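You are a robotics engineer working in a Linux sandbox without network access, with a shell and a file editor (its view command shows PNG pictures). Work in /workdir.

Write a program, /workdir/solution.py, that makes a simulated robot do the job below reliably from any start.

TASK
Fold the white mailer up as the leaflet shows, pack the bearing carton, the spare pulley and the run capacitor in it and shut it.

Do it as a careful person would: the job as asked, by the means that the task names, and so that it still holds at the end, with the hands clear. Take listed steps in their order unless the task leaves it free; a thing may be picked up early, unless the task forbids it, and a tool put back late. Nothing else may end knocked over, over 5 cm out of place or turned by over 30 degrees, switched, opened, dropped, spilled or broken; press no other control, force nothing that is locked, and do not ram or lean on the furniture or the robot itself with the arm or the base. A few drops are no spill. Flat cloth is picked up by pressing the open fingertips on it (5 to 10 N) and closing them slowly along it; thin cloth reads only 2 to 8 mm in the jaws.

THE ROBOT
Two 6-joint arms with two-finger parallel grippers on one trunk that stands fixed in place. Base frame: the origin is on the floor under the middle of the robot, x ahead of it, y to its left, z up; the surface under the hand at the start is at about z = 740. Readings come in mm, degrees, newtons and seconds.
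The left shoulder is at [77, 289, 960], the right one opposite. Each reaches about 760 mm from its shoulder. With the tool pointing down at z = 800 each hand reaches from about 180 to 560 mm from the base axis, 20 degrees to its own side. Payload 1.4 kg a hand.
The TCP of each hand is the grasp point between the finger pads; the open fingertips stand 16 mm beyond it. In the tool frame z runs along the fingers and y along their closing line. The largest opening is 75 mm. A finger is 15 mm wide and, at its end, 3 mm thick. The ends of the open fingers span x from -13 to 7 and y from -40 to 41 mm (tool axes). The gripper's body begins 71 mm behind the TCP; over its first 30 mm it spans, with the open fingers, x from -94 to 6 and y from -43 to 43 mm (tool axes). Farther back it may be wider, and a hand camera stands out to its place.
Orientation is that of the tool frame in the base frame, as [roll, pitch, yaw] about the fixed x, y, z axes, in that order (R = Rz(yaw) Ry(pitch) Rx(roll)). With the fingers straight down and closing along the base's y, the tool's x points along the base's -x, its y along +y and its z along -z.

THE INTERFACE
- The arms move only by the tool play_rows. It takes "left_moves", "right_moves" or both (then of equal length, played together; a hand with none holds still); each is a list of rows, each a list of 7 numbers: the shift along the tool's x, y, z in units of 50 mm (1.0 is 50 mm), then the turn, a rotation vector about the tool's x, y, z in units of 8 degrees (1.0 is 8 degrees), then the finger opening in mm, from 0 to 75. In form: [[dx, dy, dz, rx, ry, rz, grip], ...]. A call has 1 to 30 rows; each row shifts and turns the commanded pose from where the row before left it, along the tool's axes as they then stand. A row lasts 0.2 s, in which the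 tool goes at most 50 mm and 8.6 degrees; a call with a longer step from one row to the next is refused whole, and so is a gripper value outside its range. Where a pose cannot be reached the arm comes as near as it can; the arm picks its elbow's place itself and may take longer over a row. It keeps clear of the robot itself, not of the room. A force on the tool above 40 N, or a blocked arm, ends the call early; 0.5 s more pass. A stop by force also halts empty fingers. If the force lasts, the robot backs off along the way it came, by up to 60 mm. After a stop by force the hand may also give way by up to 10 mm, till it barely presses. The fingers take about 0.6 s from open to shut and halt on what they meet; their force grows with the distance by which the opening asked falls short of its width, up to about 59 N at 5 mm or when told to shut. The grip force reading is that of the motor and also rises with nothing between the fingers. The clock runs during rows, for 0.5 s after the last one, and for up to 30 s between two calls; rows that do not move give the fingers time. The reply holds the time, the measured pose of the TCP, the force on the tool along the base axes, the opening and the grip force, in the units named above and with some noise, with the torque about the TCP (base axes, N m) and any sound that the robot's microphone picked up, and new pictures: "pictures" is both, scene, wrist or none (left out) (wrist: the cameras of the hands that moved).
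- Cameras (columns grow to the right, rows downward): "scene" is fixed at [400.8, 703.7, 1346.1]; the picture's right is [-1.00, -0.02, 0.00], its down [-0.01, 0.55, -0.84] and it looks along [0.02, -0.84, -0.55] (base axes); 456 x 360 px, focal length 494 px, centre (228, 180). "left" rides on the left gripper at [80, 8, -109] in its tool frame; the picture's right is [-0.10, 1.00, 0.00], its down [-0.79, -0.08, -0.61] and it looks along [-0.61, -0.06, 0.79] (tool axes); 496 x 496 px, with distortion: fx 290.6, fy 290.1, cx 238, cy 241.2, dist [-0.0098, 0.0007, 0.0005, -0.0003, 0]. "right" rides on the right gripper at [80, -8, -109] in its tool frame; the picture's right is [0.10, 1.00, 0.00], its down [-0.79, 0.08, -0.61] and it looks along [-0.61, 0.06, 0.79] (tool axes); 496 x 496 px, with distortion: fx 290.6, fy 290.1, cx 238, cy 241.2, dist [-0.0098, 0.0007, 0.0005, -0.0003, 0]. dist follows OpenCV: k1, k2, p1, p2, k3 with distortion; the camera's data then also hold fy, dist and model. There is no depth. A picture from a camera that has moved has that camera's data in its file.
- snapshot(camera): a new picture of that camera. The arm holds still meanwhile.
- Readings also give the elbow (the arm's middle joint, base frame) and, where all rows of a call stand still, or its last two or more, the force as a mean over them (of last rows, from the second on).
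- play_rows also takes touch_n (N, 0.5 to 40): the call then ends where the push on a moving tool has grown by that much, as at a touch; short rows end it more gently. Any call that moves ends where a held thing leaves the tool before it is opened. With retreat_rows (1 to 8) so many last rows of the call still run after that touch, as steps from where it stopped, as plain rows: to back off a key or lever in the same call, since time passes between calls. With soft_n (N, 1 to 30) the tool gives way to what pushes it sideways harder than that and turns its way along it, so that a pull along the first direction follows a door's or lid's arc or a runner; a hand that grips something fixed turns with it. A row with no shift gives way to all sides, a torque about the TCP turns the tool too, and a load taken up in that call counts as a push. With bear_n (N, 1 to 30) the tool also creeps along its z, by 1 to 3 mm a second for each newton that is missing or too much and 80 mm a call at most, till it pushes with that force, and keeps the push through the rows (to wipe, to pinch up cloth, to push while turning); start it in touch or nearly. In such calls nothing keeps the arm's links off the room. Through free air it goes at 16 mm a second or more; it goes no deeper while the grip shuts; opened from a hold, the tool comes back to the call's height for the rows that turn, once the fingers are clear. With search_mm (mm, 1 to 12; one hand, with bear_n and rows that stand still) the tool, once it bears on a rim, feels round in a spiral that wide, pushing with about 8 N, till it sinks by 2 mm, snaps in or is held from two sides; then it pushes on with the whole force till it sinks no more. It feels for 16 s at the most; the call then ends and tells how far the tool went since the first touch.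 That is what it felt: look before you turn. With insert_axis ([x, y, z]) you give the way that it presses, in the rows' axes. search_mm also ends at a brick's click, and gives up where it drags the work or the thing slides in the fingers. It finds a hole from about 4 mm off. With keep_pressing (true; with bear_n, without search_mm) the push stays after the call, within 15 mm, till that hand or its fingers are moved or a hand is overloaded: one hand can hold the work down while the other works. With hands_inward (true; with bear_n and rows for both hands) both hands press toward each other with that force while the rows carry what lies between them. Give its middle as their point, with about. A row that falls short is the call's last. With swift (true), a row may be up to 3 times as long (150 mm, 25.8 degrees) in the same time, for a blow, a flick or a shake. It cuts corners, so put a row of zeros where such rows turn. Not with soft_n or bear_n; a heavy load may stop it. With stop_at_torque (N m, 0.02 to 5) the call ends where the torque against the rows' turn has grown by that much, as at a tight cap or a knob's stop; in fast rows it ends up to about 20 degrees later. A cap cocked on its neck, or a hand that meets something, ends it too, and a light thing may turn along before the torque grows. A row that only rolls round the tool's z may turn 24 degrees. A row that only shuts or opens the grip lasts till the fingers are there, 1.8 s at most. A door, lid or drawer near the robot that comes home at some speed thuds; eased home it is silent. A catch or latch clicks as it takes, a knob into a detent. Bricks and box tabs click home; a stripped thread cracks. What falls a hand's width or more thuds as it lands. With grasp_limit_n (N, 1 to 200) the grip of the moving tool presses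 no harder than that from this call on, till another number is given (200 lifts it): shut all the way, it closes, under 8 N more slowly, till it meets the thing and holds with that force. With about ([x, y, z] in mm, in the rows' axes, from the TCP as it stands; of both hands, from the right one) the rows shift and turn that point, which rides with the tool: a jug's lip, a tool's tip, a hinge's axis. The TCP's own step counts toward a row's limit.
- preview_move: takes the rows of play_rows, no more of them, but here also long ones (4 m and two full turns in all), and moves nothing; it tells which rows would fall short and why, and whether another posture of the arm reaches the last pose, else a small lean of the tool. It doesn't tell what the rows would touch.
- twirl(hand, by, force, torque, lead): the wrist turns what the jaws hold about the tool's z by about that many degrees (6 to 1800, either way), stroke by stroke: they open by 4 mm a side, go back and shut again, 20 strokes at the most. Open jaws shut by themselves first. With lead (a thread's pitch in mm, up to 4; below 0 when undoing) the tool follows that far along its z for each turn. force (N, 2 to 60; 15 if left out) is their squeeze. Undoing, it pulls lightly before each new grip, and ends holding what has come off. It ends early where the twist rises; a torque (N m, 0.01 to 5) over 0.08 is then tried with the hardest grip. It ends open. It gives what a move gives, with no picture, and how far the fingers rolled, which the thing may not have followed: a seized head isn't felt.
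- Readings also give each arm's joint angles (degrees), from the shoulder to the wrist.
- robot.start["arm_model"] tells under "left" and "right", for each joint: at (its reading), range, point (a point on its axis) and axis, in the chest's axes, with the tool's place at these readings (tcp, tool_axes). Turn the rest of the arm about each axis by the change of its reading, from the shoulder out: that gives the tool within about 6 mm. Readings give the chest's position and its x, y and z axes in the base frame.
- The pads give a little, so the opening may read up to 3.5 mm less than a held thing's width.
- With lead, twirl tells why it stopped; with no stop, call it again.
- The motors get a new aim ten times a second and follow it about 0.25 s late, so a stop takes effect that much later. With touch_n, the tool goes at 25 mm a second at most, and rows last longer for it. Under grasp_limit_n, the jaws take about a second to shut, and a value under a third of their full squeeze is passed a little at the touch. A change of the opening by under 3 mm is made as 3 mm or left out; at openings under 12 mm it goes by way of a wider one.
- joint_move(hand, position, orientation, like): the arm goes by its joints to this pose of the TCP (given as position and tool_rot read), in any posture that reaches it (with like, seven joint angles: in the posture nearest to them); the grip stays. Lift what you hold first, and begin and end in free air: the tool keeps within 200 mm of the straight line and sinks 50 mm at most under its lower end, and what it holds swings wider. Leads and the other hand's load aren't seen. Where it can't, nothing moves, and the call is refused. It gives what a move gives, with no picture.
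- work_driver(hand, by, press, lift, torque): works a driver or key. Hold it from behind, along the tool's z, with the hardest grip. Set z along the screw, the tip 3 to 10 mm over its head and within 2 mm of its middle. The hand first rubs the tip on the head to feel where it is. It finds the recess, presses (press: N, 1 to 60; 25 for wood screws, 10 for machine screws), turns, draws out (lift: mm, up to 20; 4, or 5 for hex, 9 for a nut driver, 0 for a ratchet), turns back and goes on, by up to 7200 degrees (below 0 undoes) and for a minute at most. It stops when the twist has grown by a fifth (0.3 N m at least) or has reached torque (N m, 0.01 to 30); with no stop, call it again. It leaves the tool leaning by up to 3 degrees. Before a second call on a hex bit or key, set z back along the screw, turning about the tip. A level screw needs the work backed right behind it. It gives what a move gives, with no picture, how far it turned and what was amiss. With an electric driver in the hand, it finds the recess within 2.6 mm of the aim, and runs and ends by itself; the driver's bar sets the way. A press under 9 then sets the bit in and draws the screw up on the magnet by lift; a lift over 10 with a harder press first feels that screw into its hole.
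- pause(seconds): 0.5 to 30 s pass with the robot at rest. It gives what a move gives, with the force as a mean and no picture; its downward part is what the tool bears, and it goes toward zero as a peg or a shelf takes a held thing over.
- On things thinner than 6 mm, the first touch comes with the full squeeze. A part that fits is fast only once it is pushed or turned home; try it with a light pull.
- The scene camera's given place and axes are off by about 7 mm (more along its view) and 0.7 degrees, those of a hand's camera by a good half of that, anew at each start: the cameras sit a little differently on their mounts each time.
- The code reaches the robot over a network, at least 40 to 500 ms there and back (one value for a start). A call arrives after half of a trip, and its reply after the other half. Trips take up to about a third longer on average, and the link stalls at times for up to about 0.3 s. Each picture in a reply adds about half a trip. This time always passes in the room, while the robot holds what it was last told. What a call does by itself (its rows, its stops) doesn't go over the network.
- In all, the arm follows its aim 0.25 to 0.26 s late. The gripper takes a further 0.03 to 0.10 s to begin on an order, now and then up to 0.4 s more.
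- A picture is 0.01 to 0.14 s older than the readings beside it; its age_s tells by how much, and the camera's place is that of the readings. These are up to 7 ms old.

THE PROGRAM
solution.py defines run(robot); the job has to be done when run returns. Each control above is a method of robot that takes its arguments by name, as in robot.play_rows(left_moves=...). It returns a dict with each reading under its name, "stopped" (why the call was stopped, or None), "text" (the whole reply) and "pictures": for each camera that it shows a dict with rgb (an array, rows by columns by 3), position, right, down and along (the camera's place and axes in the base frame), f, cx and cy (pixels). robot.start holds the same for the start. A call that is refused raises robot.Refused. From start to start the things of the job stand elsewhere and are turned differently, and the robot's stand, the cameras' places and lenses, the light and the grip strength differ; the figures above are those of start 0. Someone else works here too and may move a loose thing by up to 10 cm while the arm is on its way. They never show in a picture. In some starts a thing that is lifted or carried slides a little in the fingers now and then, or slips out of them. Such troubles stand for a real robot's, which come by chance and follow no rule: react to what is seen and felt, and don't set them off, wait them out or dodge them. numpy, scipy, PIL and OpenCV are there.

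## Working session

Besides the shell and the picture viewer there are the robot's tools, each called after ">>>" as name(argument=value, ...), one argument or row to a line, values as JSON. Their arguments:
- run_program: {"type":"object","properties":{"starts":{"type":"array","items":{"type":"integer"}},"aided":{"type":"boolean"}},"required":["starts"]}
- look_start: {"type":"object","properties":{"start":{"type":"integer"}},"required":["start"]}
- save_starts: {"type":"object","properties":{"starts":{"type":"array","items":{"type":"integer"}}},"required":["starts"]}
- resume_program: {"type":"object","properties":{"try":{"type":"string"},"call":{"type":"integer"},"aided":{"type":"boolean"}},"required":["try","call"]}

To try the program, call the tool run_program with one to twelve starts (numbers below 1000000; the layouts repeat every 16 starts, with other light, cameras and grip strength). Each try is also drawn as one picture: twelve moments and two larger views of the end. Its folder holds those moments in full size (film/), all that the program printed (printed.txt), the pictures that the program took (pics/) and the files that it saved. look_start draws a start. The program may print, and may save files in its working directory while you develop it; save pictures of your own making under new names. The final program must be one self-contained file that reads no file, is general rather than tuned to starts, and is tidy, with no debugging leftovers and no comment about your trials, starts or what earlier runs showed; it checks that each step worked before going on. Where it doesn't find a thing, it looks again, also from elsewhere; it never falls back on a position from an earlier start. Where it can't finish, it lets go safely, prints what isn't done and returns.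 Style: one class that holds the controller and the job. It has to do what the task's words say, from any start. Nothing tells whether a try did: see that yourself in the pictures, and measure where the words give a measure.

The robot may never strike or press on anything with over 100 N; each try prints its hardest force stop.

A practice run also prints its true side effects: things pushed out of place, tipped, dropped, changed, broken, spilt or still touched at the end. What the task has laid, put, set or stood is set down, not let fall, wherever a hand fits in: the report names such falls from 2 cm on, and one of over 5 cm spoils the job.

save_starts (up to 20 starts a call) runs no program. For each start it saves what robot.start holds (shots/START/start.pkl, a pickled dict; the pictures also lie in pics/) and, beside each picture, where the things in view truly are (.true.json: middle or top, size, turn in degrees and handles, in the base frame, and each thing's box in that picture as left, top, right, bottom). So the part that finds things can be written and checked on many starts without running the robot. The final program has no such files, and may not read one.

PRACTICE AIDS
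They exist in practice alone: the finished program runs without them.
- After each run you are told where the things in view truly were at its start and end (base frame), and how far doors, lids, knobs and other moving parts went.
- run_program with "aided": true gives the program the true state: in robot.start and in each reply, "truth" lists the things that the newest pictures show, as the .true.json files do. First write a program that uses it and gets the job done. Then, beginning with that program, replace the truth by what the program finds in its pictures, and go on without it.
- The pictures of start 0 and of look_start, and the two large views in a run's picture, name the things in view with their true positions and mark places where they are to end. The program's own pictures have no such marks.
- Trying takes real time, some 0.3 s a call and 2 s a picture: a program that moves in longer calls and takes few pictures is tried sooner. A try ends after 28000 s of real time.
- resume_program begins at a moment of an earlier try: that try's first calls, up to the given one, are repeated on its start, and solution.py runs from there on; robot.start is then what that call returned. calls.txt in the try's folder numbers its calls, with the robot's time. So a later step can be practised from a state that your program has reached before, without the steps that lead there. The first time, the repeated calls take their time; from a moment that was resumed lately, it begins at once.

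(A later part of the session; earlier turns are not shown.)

```bash
cd /workdir && sed -n 420,820p p/job.py
```

```text
                self.let_go(hand, [wide, above], step=15)
                raise Stuck(f'the {hand} flap did not roll over')
            self.squeeze(hand, 1)
            self.move(hand, [pressed], hold=4)
            if self.clicks > 1:
                break
            self.let_go(hand, [shut._replace(grip=18)], hold=1)
        self.let_go(hand, [wide, above, over], step=15, grasp_limit_n=200)
        self.move(hand, [on_top], hold=2)
        self.let_go(hand, [over], step=15)

    def holding_side(self, hand):
        def make(flip, spot, pitch):
            floor, centre = frame(self.shape, 'floor')
            key = key_at(floor @ (SIDE[hand] * 90, spot, 32) + centre,
                         axes(floor @ (0, sin(pitch), -cos(pitch)), flip * floor[:, 0]), 9, -UP * 8)
            return [backed(key, 55)._replace(grip=48), key]

        return Move(hand, make, [(-25, -5, 15), (0, 25, 55)], [f'{hand} {part}' for part in SIDE_PARTS])

    def open_ears(self):
        """The sides on which the front ear still stands out over a flat flap."""
        return [side for side in HANDS if self.shape[f'{side} front ear'] < 73 and self.shape[f'{side} outer'] < 25]

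    def first_side(self):
        """Fold a front ear in; once both are, raise the back wall and roll one side wall over the ears."""
        self.settle(WALLS)
        holder = 'right' if self.shape['y'] < 0 else 'left'
        if len(self.open_ears()) != 1:
            self.best_values(self.rolling(OTHER[holder]), NOTHING)
        for side in self.open_ears():
            return self.fold_round(side, f'{side} front ear')
        self.raise_back(holder)
        try:
            self.roll_side(OTHER[holder])
        except Stuck:
            self.steady(holder, 3, tilt=0.0, back=55)
            raise

    def second_side(self):
        """Hold the mailer by its finished side wall and roll the other one."""
        holder = self.latched[0]
        if not self.squeezing[OTHER[holder]]:
            self.settle(WALLS)
            for side in self.open_ears():
                return self.fold_round(side, f'{side} front ear')
            self.watch(OTHER[holder])
        self.take(self.holding_side(holder), thickness=3 * CARD + 1)
        self.steady(holder)
        if self.squeezing[OTHER[holder]]:
            self.leave(OTHER[holder])
        self.watch(OTHER[holder])
        self.roll_side(OTHER[holder])
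        self.leave(holder)
        self.expect({'lid': self.shape['lid']}, 6)
        self.observe(OTHER[holder])

    # ------------------------------------------------------------ packing

    def part_key(self, centre, across, pitch, grip):
        """The jaws on both sides of a part that stands at a point, their tips just over what it stands on."""
        tool = axes(-UP, across) @ turn(-EY * pitch)
        corner = centre + cross(UP, across) * (14 - pitch / 3) + UP * (3.5 + 20 * max(0, -sin(pitch)))
        return key_at(corner, tool, grip, at=TIP + 10 * EX)

    def carrying(self, hand, part):
        half, slot = PARTS[part].half, PARTS[part].slot

        def make(flip, pitch, back):
            centre, R, _ = self.lying(part)
            pick = self.part_key(centre - UP * half[2], R @ turn(UP * flip[0]) @ EX, pitch, OPEN)._replace(touch=(part, 'table'))
            floor, middle = frame(self.shape, 'floor')
            put = self.part_key(floor @ (*slot, CARD / 2) + middle, flip[1] * floor[:, 0], pitch + back, 2 * half[0] + 6)
            put = put._replace(touch=('floor', *PARTS), force=-UP * 2)
            return [backed(pick, 40, 45), pick, backed(pick, 0, 90), backed(put, 0, 85), backed(put, 0, 40), put]

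        return Move(hand, make, [(-10, 15, 45), (-12, 0, 12)], flips=[(a, s) for a in PARTS[part].turns for s in (1, -1)])

    def pick_up(self, move, part, least):
        """Shut the jaws on a part, at least so wide, at a move's second waypoint; returns the move's waypoints."""
        hover, pick, *keys = move.make(*self.approach(move))
        self.expect({}, 0)
        self.move(move.hand, [backed(pick, 10, 25), pick], step=12, hold=1)
        if not least - 6 < self.squeeze(move.hand, 30) < 2 * PARTS[part].half[0] + 3:
            self.let_go(move.hand, [pick, pick, hover], step=15)
            raise Stuck(f'the {part} was not caught')
        return hover, pick, *keys

    def carry(self, move, part):
        """Take a part and set it down in the mailer."""
        hand, width = move.hand, 2 * PARTS[part].half[0]
        hover, pick, lifted, over, _, put = self.pick_up(move, part, width)
        self.move(hand, [lifted._replace(grip=width)], step=15)
        del self.blocks[part]
        try:
            if self.gap(hand) > width - 8:
                self.travel(hand, over._replace(grip=width))
        except Stuck:
            self.move(hand, [lifted, pick._replace(grip=width)])
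            self.let_go(hand, [pick, pick, hover], step=15)
            raise
        if self.gap(hand) < width - 8:
            self.let_go(hand, [self.key[hand]._replace(grip=OPEN)], step=15)
            raise Stuck(f'the {part} slipped out')
        self.move(hand, [put], hold=2)
        if self.gap(hand) > width - 8:
            self.packed.add(part)
        self.let_go(hand, [put._replace(force=ZERO)] * 3 + [over], step=12)
        self.observe(hand)

    def dragging(self, hand, thing, goal):
        """Drawing the middle of a part's or a panel's top to a point."""
        def make(flip, roll, far, near):
            if thing in PANELS:
                top = self.on(thing, (*PANELS[thing].outline.mean(0), CARD / 2))
            else:
                top = self.lying(thing)[0] + UP * PARTS[thing].half[2]
            shift, keys = goal - top, []
            for t in np.linspace(0, 1, 4):
                ahead = unit((top + shift * t - SHOULDER[hand]) * (1, 1, 0))
                lean = far + (near - far) * t
                tool = axes(ahead * sin(lean) - UP * cos(lean), cross(UP, ahead)) @ turn(UP * roll)
                corner = TIP - EX * 10 * np.clip(tool[2, 0] * 4, -1, 1)
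                pull = unit(shift) * (1, 1, 0)
                keys.append(key_at(top + shift * t + pull * 8 + UP, tool, 0, -UP * 5 + pull * 2 * (t > 0), corner))
            return [backed(keys[0], 20, 40)._replace(grip=30), *keys, backed(keys[-1], 20, 40)._replace(grip=30)]

        return Move(hand, make, [(-55, 0, 55), (0, 22, 31), (0, 22, 31)], (thing, 'table'), (1,))

    def draw_along(self, move):
        """Draw a thing along the table with the fingertips pressed on its top; returns the hand that did."""
        hand, keys = move.hand, move.make(*self.approach(move))
        self.expect({}, 0)
        self.move(hand, [backed(keys[1], 0, 8), keys[1]], hold=1)
        start = self.here(hand).p - keys[1].p
        self.move(hand, keys[2:-1], hold=1)
        self.catch_up(hand, start)
        self.let_go(hand, [backed(keys[-2]), keys[-1]], step=15)
        return hand

    def fetching(self, hand, part, goal, lift=2):
        """Taking a part by one end, with the fingers leaning, and moving it low over the table or the mailer's floor."""
        model = PARTS[part]

        def make(flip, pitch, twist, short):
            centre, R, _ = self.lying(part)
            across = R @ turn(UP * (flip + twist)) @ EX
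            pick = self.part_key(centre - UP * model.half[2] + cross(UP, across) * short, across, pitch, opening)
            put = pick._replace(p=pick.p + (goal - centre) * (1, 1, 0))
            held = [backed(key, 0, up)._replace(grip=2 * model.half[0]) for key, up in ((pick, lift), (put, lift), (put, 1))]
            return [backed(pick, 20, 65), pick, *held, put, backed(put, 20, 65)]

        if part in self.packed:
            opening, ranges = 2 * model.half[0] + 12, [(-5, 15, 35), (-5, 0, 5), (-14, -5, 5)]
            return Move(hand, make, ranges, (part, 'floor', 'table'), (0, 180))
        opening, ranges = OPEN, [(0, 35, 52), (-24, 0, 24), (0, 0, 7 if model.round else model.body[1] - 3)]
        return Move(hand, make, ranges, (part, 'table'), range(0, 360, 45 if model.round else 90))

    def fetch(self, move, part):
        _, _, *held, put, last = self.pick_up(move, part, 2 * PARTS[part].body[1])
        self.move(move.hand, held, hold=1)
        self.let_go(move.hand, [put, put, last], step=15)
        return move.hand

    def drag(self, part, goal, least=-np.inf):
        """Move a part with a fingertip, or else between the jaws and over what is in its way, if there is so much room to."""
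        lift, room = HOP, -np.inf
        if self.free_lines(part, goal[None], 0)[0]:
            lift, (_, room, move) = 2, self.easiest(lambda hand: self.dragging(hand, part, goal + UP * PARTS[part].half[2]))
        _, far_room, far_move = self.easiest(lambda hand: self.fetching(hand, part, goal, lift)) if room < 3 else (0, room, None)
        if max(room, far_room) < least:
            return False
        hand = self.draw_along(self.make_way(move)) if room >= far_room else self.fetch(self.make_way(far_move), part)
        self.blocks[part] = goal, *self.blocks[part][1:]
        self.cramped = [(move, place) for move, place in self.cramped if part not in move.touch]
        self.observe(hand)
        return True

    def lying(self, part):
        if part not in self.blocks:
            raise Stuck(f'the {part} is not where it was')
        return self.blocks[part]

    def part_gaps(self, part, points):
        """Distances from the card and, for points near the table, from the other parts."""
        others = np.array([self.blocks[name][0] for name in PARTS if name in self.blocks and name != part] + [ZERO])
        beside = np.where(points[:, 2] < TABLE + 25, cdist(points, others).min(1) - 32, np.inf)
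        return np.minimum(beside, panel_gaps(self.shape, points).min(0))

    def free_lines(self, part, spots, lift):
        """Whether a part, lifted so high, can go straight to each of the spots."""
        start = self.lying(part)[0] + UP * lift
        need = min(36, self.part_gaps(part, start[None])[0])
        return np.all([self.part_gaps(part, start + (spots + UP * lift - start) * t) > need for t in np.linspace(0.1, 0.9, 9)], 0)

    def free_spots(self, part, stage, place):
        """Spots to which a part can be moved, out of the mailer's way to a place; the handiest and safest first."""
        room, start = self.room, self.lying(part)[0]
        spots = grid(start, room.R, 360, 15).reshape(-1, 3)
        x, y, _ = ((spots - room.origin) @ room.R).T
        edge, way = np.min([x - room.left, room.right - x, y - room.front, room.back - y], 0), np.linalg.norm(spots - start, axis=1)
        free = (edge > 43) & (way > 25) & (self.part_gaps(part, spots) > 55) & (self.way_gaps(stage, place[None], spots)[0] > 58)
        spots, edge, way = spots[free], edge[free], way[free]
        cost = way + 3 * np.array([max(reach(spot), 500) for spot in spots]) + 2 * np.maximum(70 - edge, 0)
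        cost += 3 * np.maximum(280 - np.hypot(*(spots - place)[:, :2].T), 0) * (stage in (FRONT, EARS))
        cost += np.where(self.free_lines(part, spots, 0), 0, np.where(self.free_lines(part, spots, HOP), 220, np.inf))
        found = []
        while len(found) < 5 and np.isfinite(cost).any():
            found.append(spots[cost.argmin()])
            cost[np.linalg.norm(spots - found[-1], axis=1) < 50] = np.inf
        return found

    def pack(self):
        """Put the nearest part in the mailer, or first draw it to where a hand can take it."""
        def build(hand):
            return self.carrying(hand, part)

        self.settle(LID)
        part = min(sorted(set(PARTS) - self.packed), key=lambda name: reach(self.blocks[name][0]) if name in self.blocks else np.inf)
        block = self.lying(part)
        if panel_gaps(self.shape, block[0][None])[INDEX['floor'], 0] < 14:
            self.packed.add(part)
            del self.blocks[part]
            return
        _, room, move = self.easiest(build)
        if room > 2:
            return self.carry(self.make_way(move), part)
        tried = []
        for spot in self.free_spots(part, LID, self.spot()):
            if not tried or min(tried)[0][1] < 3:
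                self.blocks[part] = spot, *block[1:]
                tried.append((self.easiest(build)[:2], tuple(spot)))
        self.blocks[part] = block
        if not any(self.drag(part, np.array(spot), least) for least in (0, -np.inf) for _, spot in sorted(tried)):
            raise Stuck(f'there is no free place for the {part}')

    def all_inside(self):
        """Look into the mailer, and shift a part that is in the way of the lid's flaps.

        A part that is not seen in it, but is on the table, counts as not packed.
        """
        for _ in range(3):
            seen = self.look_inside()
            if not any(self.shift_inside(part, x, y) for part, (x, y) in seen.items()
                       if abs(x) > 52 or y - PARTS[part].body[1] < -49):
                break
        self.packed = set(seen)
        self.search()
        self.packed = set(PARTS) - set(self.blocks)
        return len(self.packed) == len(PARTS)

    def shift_inside(self, part, x, y):
        """Shift a packed part away from the walls; returns whether there was room to."""
        model = PARTS[part]
        height = CARD / 2 + model.half[2]
        goal = self.on('floor', (np.clip(x, -42, 42), max(y, model.body[1] - 41), height))
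        self.blocks[part] = self.on('floor', (x, y, height)), frame(self.shape, 'floor')[0], model.half
        try:
            _, room, move = self.easiest(lambda hand: self.fetching(hand, part, goal))
            if room > 1:
                self.expect({}, 0)
                self.observe(self.fetch(self.make_way(move), part))
        finally:
            del self.blocks[part]
        return room > 1

    # ------------------------------------------------------------ the lid

    def holding_lid(self, hand, bend):
        """Taking the upright lid by its tuck flap, and bending that forward by an angle."""
        s = SIDE[hand]

        def make(flip, spot, slant, back):
            now = self.shape['lid'], self.shape['tuck']
            keys = [self.grip_key('tuck', (s * spot, 268), 90 - s * slant, flip, 3, {'lid': a, 'tuck': b})
                    for a, b in (np.linspace(now, (back, bend), 6) if bend else [now, (0, 0)])]
            return [backed(keys[0], 55)._replace(grip=48), *keys]

        return Move(hand, make, [(-20, 25, 50), (-30, 20, 90), (0, 3, 10)], ('tuck',))

    def fork_key(self, flip, spot, nod, lid, tuck, far, push, pinch=False):
        """The front finger on the tuck flap, so far from its crease; the rear finger behind the lid, or pinching it."""
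        floor, change = frame(self.shape, 'floor')[0], {'lid': lid, 'tuck': tuck}
        on_tuck = self.on('tuck', (spot, 237 + far, -1.5), change)
        line = (self.on('lid', (spot, 201, -1.5), change) - on_tuck) @ floor
        lean, grip = (np.degrees(np.arctan2(line[2], line[1])), np.linalg.norm(line)) if pinch else (0, OPEN)
        tool = axes(floor @ (sin(nod), sin(lean) * cos(nod), -cos(lean) * cos(nod)), floor @ (0, cos(lean), sin(lean)) * flip)
        force = -UP if pinch else frame(self.shaped(change), 'tuck')[0][:, 2]
        return key_at(on_tuck, tool, grip, force * push, TIP - (8 * np.clip(nod / 10, -1, 1) * flip, flip * grip / 2, 0), change)

    def tucking(self, hand, shut):
        """Pushing the tuck flap down with a fingertip; to shut, also pinching it to the lid, steering it in and pressing."""
        def make(flip, spot, nod):
            lid, tuck = self.shape['lid'], self.shape['tuck']
            upright = self.fork_key(flip, spot, nod, lid, tuck, 35, 0)
            press = [key_at(self.on('lid', (spot, 203, -1.5), {'lid': a}), upright.R, OPEN, -UP * push, upright.at * (1, -1, 1),
                            {'lid': a, 'tuck': 180 - a}) for a, push in ((73, 3), (90, 5), (90, 12))]
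            if lid > 70:
                return [backed(press[0], 0, 30), *press, backed(press[-1], 0, 80)]
            give_way = np.clip(72 - tuck, 8, 25)
            keys = [self.fork_key(flip, spot, nod, lid + give_way * a, tuck + (110 - tuck) * b, 35 if shut else far, push)
                    for a, b, far, push in ((0, 0, 49, 0.5), (0.5, 0.25, 50, 1.5), (0.85, 0.5, 49, 2.5), (1, 0.75, 46, 3), (1, 1, 43, 3))]
            if not shut:
                return [backed(keys[0], 0, 30), *keys, *keys[-2:0:-1], backed(keys[0], 0, 30)]
            keys += [self.fork_key(flip, spot, nod, a, b, 35, 3, True)
                     for a, b in ((max(lid + give_way + 4, 26), 113), (46, 115), (59, 116), (70, 112))]
            return [backed(keys[0], 0, 30), *keys, *press, backed(press[-1], 0, 80)]

        return Move(hand, make, [(-35, 0, 35), (-45, 0, 45)], ('tuck', 'lid'))

    def shut_lid(self):
        """Fold the wings in, bend the tuck flap, and bring the lid down with the flap inside the front wall."""
        if self.shape['lid'] < 10:
            self.settle(LID)
        for side in HANDS[::-1]:
            if self.shape[f'{side} wing'] < 86 and self.shape['lid'] < 45:
                return self.fold_round(side, f'{side} wing')
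        shut = self.shape['tuck'] > 53
        _, room, move = self.easiest(lambda hand: self.tucking(hand, shut))
        if self.shape['lid'] <= 70 and (self.shape['tuck'] < 30 or (room < 0 and self.shape['lid'] >= 10)):
            move = self.easier(lambda hand: self.holding_lid(hand, 90))
            keys = self.take(move, 'lid', 'tuck')
            self.move(move.hand, keys[1:], hold=2)
            self.move(move.hand, [key for key in keys[::-1] if key.change['tuck'] >= 35])
            self.expect(self.key[move.hand].change, 12)
            self.leave(move.hand)
        else:
            keys = move.make(*self.approach(self.make_way(move), *self.lid_creases()))
            self.expect({'lid': 80, 'tuck': 90} if shut else {'lid': self.shape['lid'] + 3, 'tuck': self.shape['tuck'] + 10}, 30 if shut else 12)
            for key in keys[1:]:
                self.move(move.hand, [key], hold=1, grasp_limit_n=200)
        self.observe(move.hand, *self.lid_creases())

    def lid_creases(self):
        """The creases that tell how far the lid is; a tuck flap that is inside cannot be seen."""
        return ('lid',) if self.shape['lid'] > 70 else ('lid', 'tuck')

    # ------------------------------------------------------------ the job

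    def hands_off(self):
        """Let go of whatever is held and draw both hands back from the card."""
        for hand in HANDS:
            if self.squeezing[hand] or self.clearance(hand, self.key[hand], NOTHING) < 5:
                self.leave(hand, max(40, min(OPEN, self.gap(hand) + 10)))
        self.shape['tilt'] = 0.0
        if not self.latched and self.shape['back'] > 60:
            self.expect({'back': 50}, 18)

    def repeat(self, what, done, step, tries):
        """Do a step until it is seen to be done; after any trouble, let go and look afresh."""
        why, self.cramped, unsure = 'it does not stay', [], False
        for _ in range(tries):
            try:
                if unsure:
                    self.look_afresh()
                    unsure = False
                if done():
                    return
                step()
            except Stuck as trouble:
                why, unsure = trouble, True
                self.trouble(what, trouble)
        if not done():
            raise Stuck(f'could not {what}: {why}')

    def look_afresh(self):
        self.hands_off()
        self.expect(self.place(), 15)
        hand = min(HANDS, key=lambda hand: np.linalg.norm(self.key[hand].p - self.middle()))
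        self.watch(OTHER[hand])
        self.go_look(hand, self.middle() + UP * 30, self.random.uniform(15, 40), self.random.uniform(-25, 25), 0, 380)
        self.observe(hand)

    def trouble(self, what, trouble):
        print(f'Trying again to {what}: {trouble}.')

    def work(self):
        self.repeat('raise the front wall', lambda: self.shape['front'] > 82.5, self.raise_front, 22)
        for side in HANDS:
            self.repeat(f'fold the {side} back ear', lambda: self.shape[f'{side} back ear'] > 79,
                        lambda: self.fold_lying(f'{side} back ear'), 20)
        self.repeat('tilt the back wall up', lambda: self.shape['back'] > 34 and not self.shape['tipped'], self.tilt_back, 7)
        self.repeat('make the first side wall', lambda: len(self.latched) > 0, self.first_side, 11)
        self.repeat('make the second side wall', lambda: len(self.latched) > 1, self.second_side, 7)
        self.repeat('pack the parts', lambda: len(self.packed) == len(PARTS) and self.all_inside(), self.pack, 18)
        self.repeat('shut the lid', lambda: self.shape['lid'] > 85, self.shut_lid, 15)

    def run(self):
        try:
            self.survey()
            self.work()
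            print('The mailer is folded, packed and shut.')
        except Stuck as trouble:
            print(f'Not done: {trouble}.  Packed so far: {", ".join(sorted(self.packed)) or "nothing"}; the mailer is not shut.')
        try:
            self.hands_off()
            for hand in HANDS:
                self.watch(hand)
        except Stuck as trouble:
            print(f'The hands are not quite clear: {trouble}.')
```

```bash
cd /workdir && cat p/look.py p/dev.py p/xf.py p/xall.py p/mk.sh
```

```text
    # ------------------------------------------------------------ looking

    def view(self, camera, spread, picture=None):
        """A new picture (or the given one) from a camera whose pose is known to within a spread."""
        if picture is None:
            self.call('snapshot', camera=camera)
            picture = self.reply['pictures'][camera]
        q, pose = None, self.scene
        if camera in HANDS:
            tool = camera_axes(picture) @ self.mount[camera][1].T
            q = joints(camera, picture['position'] - tool @ self.mount[camera][0], tool)[0]
            pose = camera_pose(camera, q, self.error[camera], self.mount[camera])
        balls = [arm_balls(hand, *self.here(hand)[:2], self.gap(hand)) for hand in HANDS]
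        balls += [body_balls(hand, self.read_joints(hand)) for hand in HANDS]
        return make_view(camera, picture, q, *pose, spread, np.vstack(balls), self.tint[camera])

    def go_look(self, hand, target, pitch, side, roll=0, distance=330, heading=None, avoid=NOTHING):
        """Point the hand's camera at a target, about as given: leaning ahead and to the left, and rolled."""
        if heading is None:
            heading = np.degrees(np.arctan2(*(target - SHOULDER[hand])[1::-1]))

        def make(flip, pitch, side, roll, distance):
            aimed = turn(UP * heading) @ turn(-EY * pitch) @ turn(EX * side) @ axes(-UP, EY)
            key = key_at(target - aimed[:, 2] * distance, aimed @ turn(UP * roll) @ turn(EY * 20), OPEN, at=CAMERA)
            return [key, backed(key, -25, -10)]

        ranges = [(pitch - 30, pitch, pitch + 40), (side - 25, side, side + 25), (roll - 60, roll, roll + 60),
                  (distance - 50, distance, distance + 120)]
        self.travel(hand, make(*self.choose(Move(hand, make, ranges, flips=(1,)), avoid))[0])

    def middle(self):
        return self.on('floor', (0, 25, 0))

    def watch(self, hand, avoid=NOTHING):
        """Take the hand out of the way, to its own side, and keep its camera on the mailer."""
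        moved = self.watching[hand] is None or np.linalg.norm(self.watching[hand] - self.middle()) > 50
        if moved or self.clearance(hand, self.key[hand], avoid) < 12:
            try:
                self.go_look(hand, self.middle() + UP * 30, 15, SIDE[hand] * 45, 0, 500, 0, avoid)
            except Stuck:
                self.go_look(hand, SHOULDER[hand] + (330, -SIDE[hand] * 30, -220), 0, 0, 0, 440, 0)
            self.watching[hand] = self.middle()

    def expect(self, change, spread):
        """Note what a move should have done to the mailer, and how far that may be off."""
        self.shape.update(change)
        self.doubt.update({name: max(spread * (0.35 if name == 'yaw' else 1), self.doubt[name]) for name in change})
        self.seen_from = dict.fromkeys(HANDS)

    def observe(self, hand, *needed):
        """Look at the mailer, if need be from several sides, until its place and the named creases are known."""
        other = 'scene' if self.squeezing[OTHER[hand]] else OTHER[hand]
        views = [self.view(hand, (0.6, 0.15)), self.view(other, (2.5, 0.4))]
        fixed = [f'{side} {part}' for side in self.latched for part in SIDE_PARTS]
        least = {**{name: 1 if name in fixed or abs(self.shape[name]) < 3 else 2.4 for name in CREASES}, 'x': 7, 'y': 7, 'yaw': 2.5}
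        spread = {name: max(self.doubt[name], least.get(name, 0.01)) for name in FLAT}
        for attempt, (pitch, side) in enumerate([(30, 0), (20, 35 * SIDE[hand]), (20, -30 * SIDE[hand]), (0, 0)]):
            fit = recognise(views, self.shape, spread, fixed)
            known = all(fit.doubt[name] < {'yaw': 0.8}.get(name, 3.2) and name not in fit.lost for name in (*PLACE, *needed))
            surprising = any(abs(fit.shape[name] - self.shape[name]) > 2.5 * spread[name] + 4 for name in (*PLACE, *CREASES))
            known &= attempt > 1 or not (surprising or fit.found < 0.55 or fit.shape['tipped'] != self.shape['tipped'])
            if fit.found > (0.42 if surprising else 0.35) and (known or attempt == 3):
                self.shape, self.doubt = {**fit.shape, 'tilt': 0.0}, fit.doubt
                self.seen_from[hand] = self.key[hand]
                self.follow_parts(fit.views)
                return fit.views
            if attempt < 3:
                self.go_look(hand, self.middle() + UP * 30, pitch, side, 0, 330 if fit.found > 0.55 else 420)
                views = [self.view(hand, (0.6, 0.15)), *views[:3]]
        raise Stuck('the mailer is not recognised')

    def approach(self, move, *needed):
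        """Go to the first waypoint of a move and make sure of the mailer from there; returns the move's values."""
        hand = move.hand
        for _ in range(3):
            values = self.choose(move)
            first, second = move.make(*values)[:2]
            self.travel(hand, first)
            seen = self.seen_from[hand]
            if seen is None or np.linalg.norm(seen.p - first.p) > 60 or any(self.doubt[name] > 3.2 for name in needed):
                self.observe(hand, *needed)
            keys = move.make(*values)
            if np.linalg.norm(keys[1].p - second.p) < 12 and np.linalg.norm(turn_of(keys[1].R.T @ second.R)) < 10:
                if np.linalg.norm(keys[0].p - self.key[hand].p) > 3:
                    self.travel(hand, keys[0])
                return values
        raise Stuck('the mailer does not keep still')

    def note_part(self, part, centre, yaw, *_):
        """Note where a part lies, unless another is known to lie there; of turns that look alike, keep to the known one."""
        if part in self.blocks:
            alike = np.diff(PARTS[part].turns)[0]
            yaw -= alike * np.round((yaw - turn_of(self.blocks[part][1])[2]) / alike)
        if all(np.linalg.norm(self.blocks[other][0] - centre) > 28 for other in PARTS if other in self.blocks and other != part):
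            self.blocks[part] = centre, turn(UP * yaw), PARTS[part].half

    def follow_parts(self, views):
        """Bring the places of the parts up to date; one that is not seen where it lay is forgotten, and looked for."""
        masks = [part_mask(view, self.shape) for view in views]
        for part in PARTS:
            if part in self.blocks and part not in self.packed:
                quality, weight, centre, yaw = fit_part(views, masks, self.shape, part, self.blocks[part][0])
                rivals = (fit_part(views, masks, self.shape, other, centre)[0] for other in PARTS if other != part)
                if weight > 0.45 and (quality < 0.7 or quality < max(rivals)):
                    del self.blocks[part]
                elif weight > 0.3 and quality > 0.78:
                    self.note_part(part, centre, yaw)
        missing = [part for part in PARTS if part not in self.blocks and part not in self.packed]
        if missing:
            for part, pose in find_parts(views, self.shape, self.room, missing).items():
                self.note_part(part, *pose)

    def search(self):
        """Look over the table and into the mailer for the parts whose places are not known."""
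        room = self.room
        looks = [(room.origin + room.R @ (x, room.front + y, 0), 27) for x, y in ((-270, 230), (-430, 300), (150, 150))]
        for target, pitch in (looks[0], (self.on('floor', ZERO), 0), *looks[1:]):
            if all(part in self.blocks or part in self.packed for part in PARTS):
                return
            if pitch == 0 and len(self.latched) > 1:
                self.packed |= set(self.look_inside()) - set(self.blocks)
            else:
                self.follow_parts(self.look_over(target, pitch + self.random.uniform(-7, 7), self.random.uniform(-15, 15)))

    def look_inside(self):
        return parts_inside(self.look_over(self.on('floor', ZERO), 0, self.random.uniform(-8, 8))[0], self.shape)

    def look_over(self, target, pitch, side):
        """Pictures of a place on the table, from the nearer hand and from the fixed camera."""
        hand = min(HANDS, key=lambda hand: np.linalg.norm(target - SHOULDER[hand]))
        self.watch(OTHER[hand])
        self.go_look(hand, target, pitch, side, 0, 330 + 2.5 * pitch)
        return [self.view(hand, (1, 0.2)), self.view('scene', (2.5, 0.4))]

    def find_blank(self):
        """Find the flat mailer anywhere in reach."""
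        views = [self.view(camera, (8, 3), picture) for camera, picture in self.robot.start['pictures'].items()]
        anywhere = {**FLAT, 'x': 370, 'y': -100, 'yaw': -90}, {**dict.fromkeys(FLAT, 0.01), 'x': 130, 'y': 150, 'yaw': 100}
        for hand, y in (('right', -200), ('left', 150), ('right', 0), (None, 0)):
            fits = sorted((locate([view], *anywhere) for view in views), key=lambda fit: -fit.score)
            if fits[0].found > 0.65 and fits[0].score > 35:
                self.shape = fits[0].shape
                self.note_room([fit for fit in fits if fit.found > 0.55 and fit.score > 15])
                return
            if hand:
                self.go_look(hand, np.array([400, y, TABLE]), 20, 0, 0, 420)
                views = [self.view(hand, (8, 3)), self.view('scene', (8, 3))]
        raise Stuck('the mailer is nowhere to be seen')

    def sight(self, camera, fits):
        """Add a picture of the flat mailer to the fits, if it shows enough of it."""
        view = self.view(camera, (7, 0.7) if camera == 'scene' else (8, 3))
        for spread in (16, 50):
            fit = locate([view], self.shape, {**dict.fromkeys(FLAT, 0.01), 'x': spread, 'y': spread, 'yaw': spread / 4})
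            if fit.found > 0.6 and fit.score > 15:
                self.tint[camera] += np.median(view.warmth[(card_mask(fit.views[0], fit.shape) > 0) & (view.card > 0.5)]) / 2
                view.strengths.clear()
                fits.append(fit)
                self.shape = fit.shape if spread > 16 else self.shape
                return

    def survey(self):
        """Look at the flat mailer from many postures: that tells the arms' errors, and shows the table and the parts."""
        self.find_blank()
        for _ in range(3):
            fits = []
            self.watch('left')
            for hand in ('right', 'left'):
                for pitch, side, roll in SURVEY:
                    try:
                        self.go_look(hand, self.middle(), pitch, side, roll, 280)
                    except Stuck:
                        continue
                    self.sight(hand, fits)
                if fits:
                    self.note_room(fits)
                self.watch(hand)
            for camera in (*HANDS, 'scene'):
                self.sight(camera, fits)
            errors, scene, shape, misses = calibrate([sighting(fit) for fit in fits], self.mount, self.scene, self.shape)
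            cameras = [fit.views[0].camera for fit in fits]
            if min(map(cameras.count, HANDS)) > 4 and np.sort(misses)[-2] < 5:
                break
        else:
            raise Stuck('the arms cannot be calibrated')
        self.error, self.scene, self.shape = errors, scene, shape
        self.key = {hand: self.here(hand) for hand in HANDS}
        self.note_room(fits)
        self.observe('left')
        self.search()

    def note_room(self, fits):
        """Find the free part of the table; what lies behind it and to its right counts as walls."""
        views, (floor, centre) = [copy(fit.views[0]) for fit in fits], frame(self.shape, 'floor')
        for view, fit in zip(views, fits):
            t, R = sighting(fit)[2:4]
            view.t, view.R = floor @ t + centre, floor @ R
        room = self.room = find_room(views, self.shape)
        for name, low, high in (('leaflet', (room.board - 10, room.back + 10, 0), (room.right, room.back + 200, 300)),
                                ('beside', (room.right + 5, room.front + 130, -300), (room.right + 600, room.back + 200, 280))):
            self.blocks[name] = room.origin + room.R @ np.add(low, high) / 2, room.R, np.subtract(high, low) / 2


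import sys, pickle, json, traceback, time
np.set_printoptions(precision=1, suppress=True, linewidth=200)
def things(t):
    if isinstance(t, dict): t = t.get('things', t)
    return {x['name'].replace('white mailer ', ''): x for x in t or []}
TNAME = {'front': 'front wall', 'back': 'back wall', 'lid': 'lid', 'tuck': 'tuck flap'}
for _s in HANDS:
    TNAME.update({f'{_s} front ear': f'{_s} front ear', f'{_s} back ear': f'{_s} back ear', f'{_s} outer': f'{_s} outer wall', f'{_s} top': f'{_s} wall top', f'{_s} inner': f'{_s} inner wall', f'{_s} wing': f'{_s} lid wing'})
def short(n): return ''.join(w[0] for w in n.split()) if ' ' in n else n
def true_shape(T,shape,ref):
    shape={**FLAT,**shape}
    for n,t in TNAME.items():
        if t in T: shape[n]=T[t]['now']
    zs=[T[t]['pivot'][2] for t in ('front wall','left outer wall','right outer wall') if t in T]
    if zs: shape['tipped']=float(min(zs)>756)
    R = turn(UP * ref[2]); cal = lambda p: R @ np.array(p, float) + (*ref[:2], 0); A, B = [], []
    for n, t in TNAME.items():
        if t in T:
            Rs, ts = frame({**shape, 'x': 0, 'y': 0, 'yaw': 0, 'tilt': 0}, n); P = PANELS[n]
            mid = np.r_[P.hinge[:2] + np.abs(cross(P.out, UP))[:2] * (P.outline.min(0) + P.outline.max(0)) / 2, 0]
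            if 'wing' not in n and 'ear' not in n: A.append((Rs @ mid + ts)[:2]); B.append(cal(T[t]['pivot'])[:2])
    if len(A)>2:
        A, B = np.array(A) @ (1, 1j), np.array(B) @ (1, 1j); r = np.sum((B - B.mean()) * np.conj(A - A.mean())); r /= abs(r); c = B.mean() - r * A.mean()
        shape.update(x=c.real, y=c.imag, yaw=np.degrees(np.angle(r)))
    return shape
class Dev(MailerJob):
    SKIP = ('cramped', 'play', 'settle', 'cpu', 'robot', 'reply', 'out', 'T', 'pics', 't0')
    def __init__(self, robot):
        self.n = 0; self.out = open('out.txt', 'w', buffering=1); self.ref = None; self.T = {}; self.pics = []; self.t0 = time.time(); self.marks = 0
        if len(robot.start.get('pictures') or ()) < 3: self.robot, self.reply = robot, robot.start
        else: super().__init__(robot)
    def resume(self, run, n): self.load(f'/workdir/runs/{run}/st{n}.pkl'); self.n = n
    def resume_ob(self, run, n):
        d = pickle.load(open(f'/workdir/runs/{run}/ob{n}.pkl', 'rb')); self.load(d['before']); self.shape = {**FLAT, **d['after']}; self.doubt = dict.fromkeys(FLAT, 1.0); self.n = n
    def tell(self, label, cams=('left', 'right', 'scene')):
        self.T = {}
        for cam in cams: self.call('snapshot', camera=cam)
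        t = true_shape(self.T, self.shape, self.ref); z = {short(k): round(self.T[TNAME[k]]['pivot'][2] - 741.5) for k in ('left outer', 'right outer', 'front', 'back') if TNAME[k] in self.T}
        self.say('  T', self.n, label, np.array([t[k] for k in PLACE]).round().astype(int), ' '.join(f'{short(k)}={t[k]:.0f}' for k in CREASES if TNAME[k] in self.T and abs(t[k]) > 2.5 and k.split()[0] not in self.latched), z)
    def say(self, *a): print(*a, file=self.out)
    def state(self): return {k: (v if k not in ('key', 'seen_from') else {h: x and tuple(x) for h, x in v.items()}) if k != 'room' else v and tuple(v) for k, v in self.__dict__.items() if k not in self.SKIP}
    def keep(self): pickle.dump(self.state(), open(f'st{self.n}.pkl', 'wb'))
    def load(self, f):
        self.__dict__.update(pickle.load(open(f, 'rb')) if isinstance(f, str) else f); self.room = self.room and Room(*self.room)
        self.shape = {**FLAT, **self.shape}; self.doubt = {**FLAT, **self.doubt}; self.cramped = []; self.body_margin = 0; self.packed = set(self.packed)
        for k in ('key', 'seen_from'): setattr(self, k, {h: x and Key(*x) for h, x in getattr(self, k).items()})
    def call(self, control, **a):
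        t = time.time(); self.cpu = getattr(self, 'cpu', 0)
        if t - self.t0 > 7000: raise TimeoutError
        try: super().call(control, **a); self.cpu += time.time() - t
        except Stuck as e: self.say('REFUSED', self.n, e); raise
        finally: self.n += 1
        if control == 'snapshot': self.T.update(things(self.reply.get('truth'))); return
        txt = [l for l in self.reply['text'].split('\n') if not l.startswith(('left_', 'right_', 'time', 'chest', 'left joints', 'right joints', 'stops so far'))]
        if txt: self.say('TXT', self.n, ' '.join(txt)[:170])
    def choose(self, move, avoid=NOTHING):
        name = move.make.__qualname__.split('.')[1]; v = super().choose(move, avoid)
        if name != 'go_look':
            keys = move.make(*v); o = self.arm(OTHER[move.hand])
            self.say('  plan', move.hand[0], name, f'q{min(self.aim(move.hand, k)[1] for k in keys):.0f} gap{min(self.clearance(move.hand, k, o, move.touch) for k in keys):.0f}', v[0], np.array(v[1:]).round())
        return v
    def search(self):
        if not all(p in self.blocks or p in self.packed for p in PARTS):
            self.T = {}; self.pics = []; before = pickle.loads(pickle.dumps(self.state())); miss = [p[:3] for p in PARTS if p not in self.blocks and p not in self.packed]
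            try: super().search()
            finally: self.say('  SEARCH', self.n, miss, len(self.pics), self.parts()); pickle.dump(dict(pics=self.pics, T=self.T, before=before), open(f'se{self.n}.pkl', 'wb'))
    def look_inside(self):
        self.T = {}; n = len(self.pics); r = super().look_inside(); F, c = frame(true_shape(self.T, self.shape, self.ref), 'floor')
        pickle.dump(dict(pics=self.pics[n:], T=self.T, before=self.state()), open(f'in{self.n}.pkl', 'wb'))
        self.say('  INSIDE', self.n, {p[:3]: np.round(x).astype(int).tolist() for p, x in r.items()}, 'true', {p[:3]: np.round((turn(UP * self.ref[2]) @ self.T[p]['centre'] + (*self.ref[:2], 0) - c) @ F).astype(int).tolist() for p in PARTS if p in self.T})
        return r
    def shift_inside(self, *a): r = super().shift_inside(*a); self.say('  SHIFT', self.n, a, r); return r
    def squeeze(self, hand, force):
        g = super().squeeze(hand, force); self.gaps = getattr(self, 'gaps', []) + [round(g)]; return g
    def off(self, hand):
        k, h = self.key[hand], self.here(hand); F = frame(self.shape, 'floor')[0]; c = frame(self.shape, 'floor')[1] - UP * CARD / 2
        tips = [(h.p + h.R @ (TIP + s * EY * self.gap(hand) / 2) - c) @ F for s in (1, -1)]
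        self.say('   at', self.n, *tips, 'turn', turn_of(h.R @ k.R.T) @ F, 'F', np.array(self.reply[hand + '_ft_force']) @ F, 'gap', self.gap(hand))
    ABORT = {}
    def move(self, hand, keys, **o):
        r = super().move(hand, keys, **o); f = sys._getframe(1)
        if f.f_code.co_name == 'roll_side' and self.T and f.f_locals.get('_', 0) == 0 and f.f_locals.get('i', 0) in (0, 1, 3) and len(keys) != 2 and not isinstance(self, globals().get('Off', int)):
            self.tell(f"roll{f.f_locals.get('i', '')}", (OTHER[hand], hand))
            if self.ABORT.get(len(self.latched)) == f.f_locals.get('i', -1):
                del self.ABORT[len(self.latched)]; k = f.f_locals['keys']; self.let_go(hand, [k[-2]._replace(p=k[-2].p + f.f_locals['outward'] * 50 + UP * 30)], step=15); raise Stuck('forced')
        return r
    def slide(self, place): self.say('  SLIDE', self.n, np.round(place)); return super().slide(place)
    def drag(self, part, goal, *a): self.say('  DRAG', self.n, part, self.blocks[part][0][:2].round(), goal[:2].round()); return super().drag(part, goal, *a)
    def view(self, camera, spread, picture=None):
        v = super().view(camera, spread, picture); self.pics.append(dict(n=self.n, camera=camera, lens=v.lens, q=v.q, t=v.t, R=v.R, spread=spread, tint=self.tint[camera], arms={h: (*self.here(h)[:2], self.gap(h), self.read_joints(h)) for h in HANDS})); return v
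    def repeat(self, what, done, step, tries):
        def marked():
            self.keep(); self.say(f'== {self.n} {what} ({time.time()-self.t0:.0f}s)'); step()
        super().repeat(what, done, marked, tries)
    def trouble(self, what, trouble): self.say('TROUBLE', self.n, what, trouble)
    def survey(self):
        try: super().survey()
        finally:
            if self.ref is None: pickle.dump(dict(pics=self.pics, T=self.T), open('survey.pkl', 'wb'))
        self.say('SURVEY', self.n, np.array([*self.place().values()]), 'ref', self.ref, 'room', round(turn_of(self.room.R)[2]), np.array(self.room[2:]), self.parts(), f'{time.time()-self.t0:.0f}s'); self.keep()
    def parts(self):
        out = []
        for n in PARTS:
            if n in self.T and n not in self.packed:
                c = turn(UP * self.ref[2]) @ self.T[n]['centre'] + (*self.ref[:2], 0); m = 180 if n[0] == 'r' else 90
                if n not in self.blocks: out.append(n[:3] + '?'); continue
                e = np.linalg.norm((self.blocks[n][0] - c)[:2]); a = 0 if n[0] == 's' else (turn_of(self.blocks[n][1])[2] - self.T[n]['yaw'] - self.ref[2] + m / 2) % m - m / 2
                if e > 8 or abs(a) > 10: out.append(f'{n[:3]}:{e:.0f}/{a:.0f}')
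        return ' '.join(out)
    def observe(self, hand, *needed):
        if self.ref is None:
            pickle.dump(dict(pics=self.pics, T=self.T), open('survey.pkl', 'wb'))
            t = true_shape(self.T, FLAT, (0, 0, 0)); d = self.shape['yaw'] - t['yaw']
            self.ref = np.r_[np.array([self.shape['x'], self.shape['y']]) - turn(UP * d)[:2, :2] @ (t['x'], t['y']), d] if self.T else np.zeros(3)
        self.T = {}; self.pics = []; before = self.state(); before = pickle.loads(pickle.dumps(before)); n0 = self.n
        try: return super().observe(hand, *needed)
        finally:
            t = true_shape(self.T, self.shape, self.ref); s = self.shape
            pickle.dump(dict(pics=self.pics, T=self.T, before=before, after=dict(s), needed=needed), open(f'ob{self.n}.pkl', 'wb'))
            bad = ' '.join(f'{short(k)}:{wrap(s[k]-t[k]):.0f}' for k in FLAT if abs(wrap(s[k] - t[k])) > (0.5 if k == 'tipped' else 1.5 if k == 'yaw' else 3.5 if k in PLACE else 4.5) and not (k.split()[0] in self.latched and 'wing' not in k))
            self.say('#', self.n, hand[0], len(self.pics), np.array([t[k] for k in PLACE]).round().astype(int), ' '.join(f'{short(k)}={t[k]:.0f}' for k in CREASES if abs(t[k]) > 2.5 and not (k.split()[0] in self.latched and 'wing' not in k)) + ' TIPPED' * int(t['tipped']), '!! ' * bool(bad) + bad, self.parts(), 'g' + str(self.gaps) if getattr(self, 'gaps', 0) else ''); self.gaps = []
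def run(robot):
    c = Dev(robot)
    try: exp(c)
    except Stuck as e: c.say('STUCK', e)
    except Exception: c.say(traceback.format_exc()[-700:])
    c.keep(); c.say('END', c.n, f'{time.time()-c.t0:.0f}s, in calls {c.cpu:.0f}s')
def exp(c):
    here = np.r_[c.robot.start['left_position'], c.robot.start['right_position']]
    k = min(range(16), key=lambda k: np.abs(here - np.r_[[pickle.load(open(f'/workdir/shots/{k}/start.pkl', 'rb'))[h + '_position'] for h in HANDS]].ravel()).sum())
    c.say('LAYOUT', k)
    if k == 6: c.ABORT = {1: 1}
    if k == 2: c.ABORT = {0: 1}
    if k == 9: PARTS['run capacitor'] = PARTS['run capacitor']._replace(slot=(33, -33))
    try: c.survey(); c.work(); c.say('DONE')
    except Stuck as e: c.say('STUCK', e)
    c.hands_off()
    for h in HANDS: c.watch(h)
def exp(c):
    try: c.survey(); c.work(); c.say('DONE')
    except Stuck as e: c.say('STUCK', e)
    c.hands_off()
    for h in HANDS: c.watch(h)
cd /workdir; cat p/base.py p/sight.py p/ctl.py p/look.py p/job.py p/dev.py "$@" > solution.py; python3 -m py_compile solution.py
```

```bash
cd /workdir && cat w/dryall.py w/t26.py; sleep 300; cat w/dryall.out
```

```text
exec(open('/workdir/p/off.py').read())
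from multiprocessing import Pool
def one(k):
    c=Off(k,True,'r' in sys.argv[2:]); c0=Off(k,True,False); end='ok'
    try: c.work()
    except Stuck as e: end='STUCK '+str(e)
    except Exception: end=traceback.format_exc()[-400:]
    print(k,end,c.n,' '.join(c.notes),'|',' '.join(f'{n}{r}' for n,r in c.rooms if r<3),flush=True)
    return plan_view(c0,c.plans[:2],str(k),extra=c.arrows)
with Pool(2) as p: mosaic(p.map(one,eval(sys.argv[1]),1),4)
exec(open('/workdir/p/off.py').read())
c=Off(f'/workdir/runs/{sys.argv[1]}/st{sys.argv[2]}.pkl',False,True); c0=Off(f'/workdir/runs/{sys.argv[1]}/st{sys.argv[2]}.pkl',True); c.random=np.random.default_rng(0)
try: c.work()
except Stuck as e: print('STUCK',e)
print(c.notes); mosaic([plan_view(c0,c.plans[:2],'',0.6,extra=c.arrows)],1)
1 ok 353 drag s 549>615 drag r 691>658 drag r 658>518HOP slide[364,-180,-140] slide[372,-165,-88] slide[396,-135,-96] | 
0 ok 332 drag s 597>648 drag s 648>545HOP slide[388,-135,-96] drag r 634>498 | r:overbending2
2 ok 337 drag b 537>623 slide[364,-180,-140] drag s 656>495HOP slide[388,-150,-96] | 
3 ok 346 drag s 696>650 drag s 650>604 slide[364,-165,-136] slide[372,-150,-92] TROUBLE shut the lid: no room holding_lid slide[396,-135,-96] | r:holding_lid-4
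4 ok 360 slide[348,75,-52] slide[364,150,-48] drag b 417>498 drag s 428>477 slide[388,210,-84] slide[396,135,-84] | 
5 ok 373 drag b 586>631 slide[340,-195,-140] TROUBLE tilt the back wall up: no room lifting slide[348,-135,-144] slide[364,-165,-136] slide[396,-135,-100] drag b 631>498 | r:lifting-5
6 ok 326 drag s 651>577 slide[364,-180,-140] slide[380,-165,-96] | 
7 ok 324 drag s 707>541 drag b 740>645 slide[388,-150,-96] | 
8 ok 343 slide[364,-135,-128] TROUBLE tilt the back wall up: no room lifting slide[364,-105,-124] drag b 387>491 slide[388,150,-84] drag r 330>411 | r:lifting-5
9 ok 356 drag b 703>658 drag b 658>525 drag s 714>636 slide[364,-180,-140] slide[388,-180,-96] drag r 637>508 | 
10 ok 349 drag b 672>636 slide[364,-180,-140] slide[364,-150,-92] drag r 627>527 drag r 527>507 | 
11 ok 326 slide[356,-165,-136] slide[388,-150,-96] | r:lifting2
13 ok 305 slide[364,-180,-140] slide[380,-150,-92] | 
12 ok 373 slide[340,0,-61] drag s 428>478 slide[364,150,-48] drag b 383>458 slide[396,195,-80] TROUBLE make the first side wall: the right hand has no room drag r 339>353 slide[380,210,-84] slide[396,135,-84] drag r 353>371 | 
```

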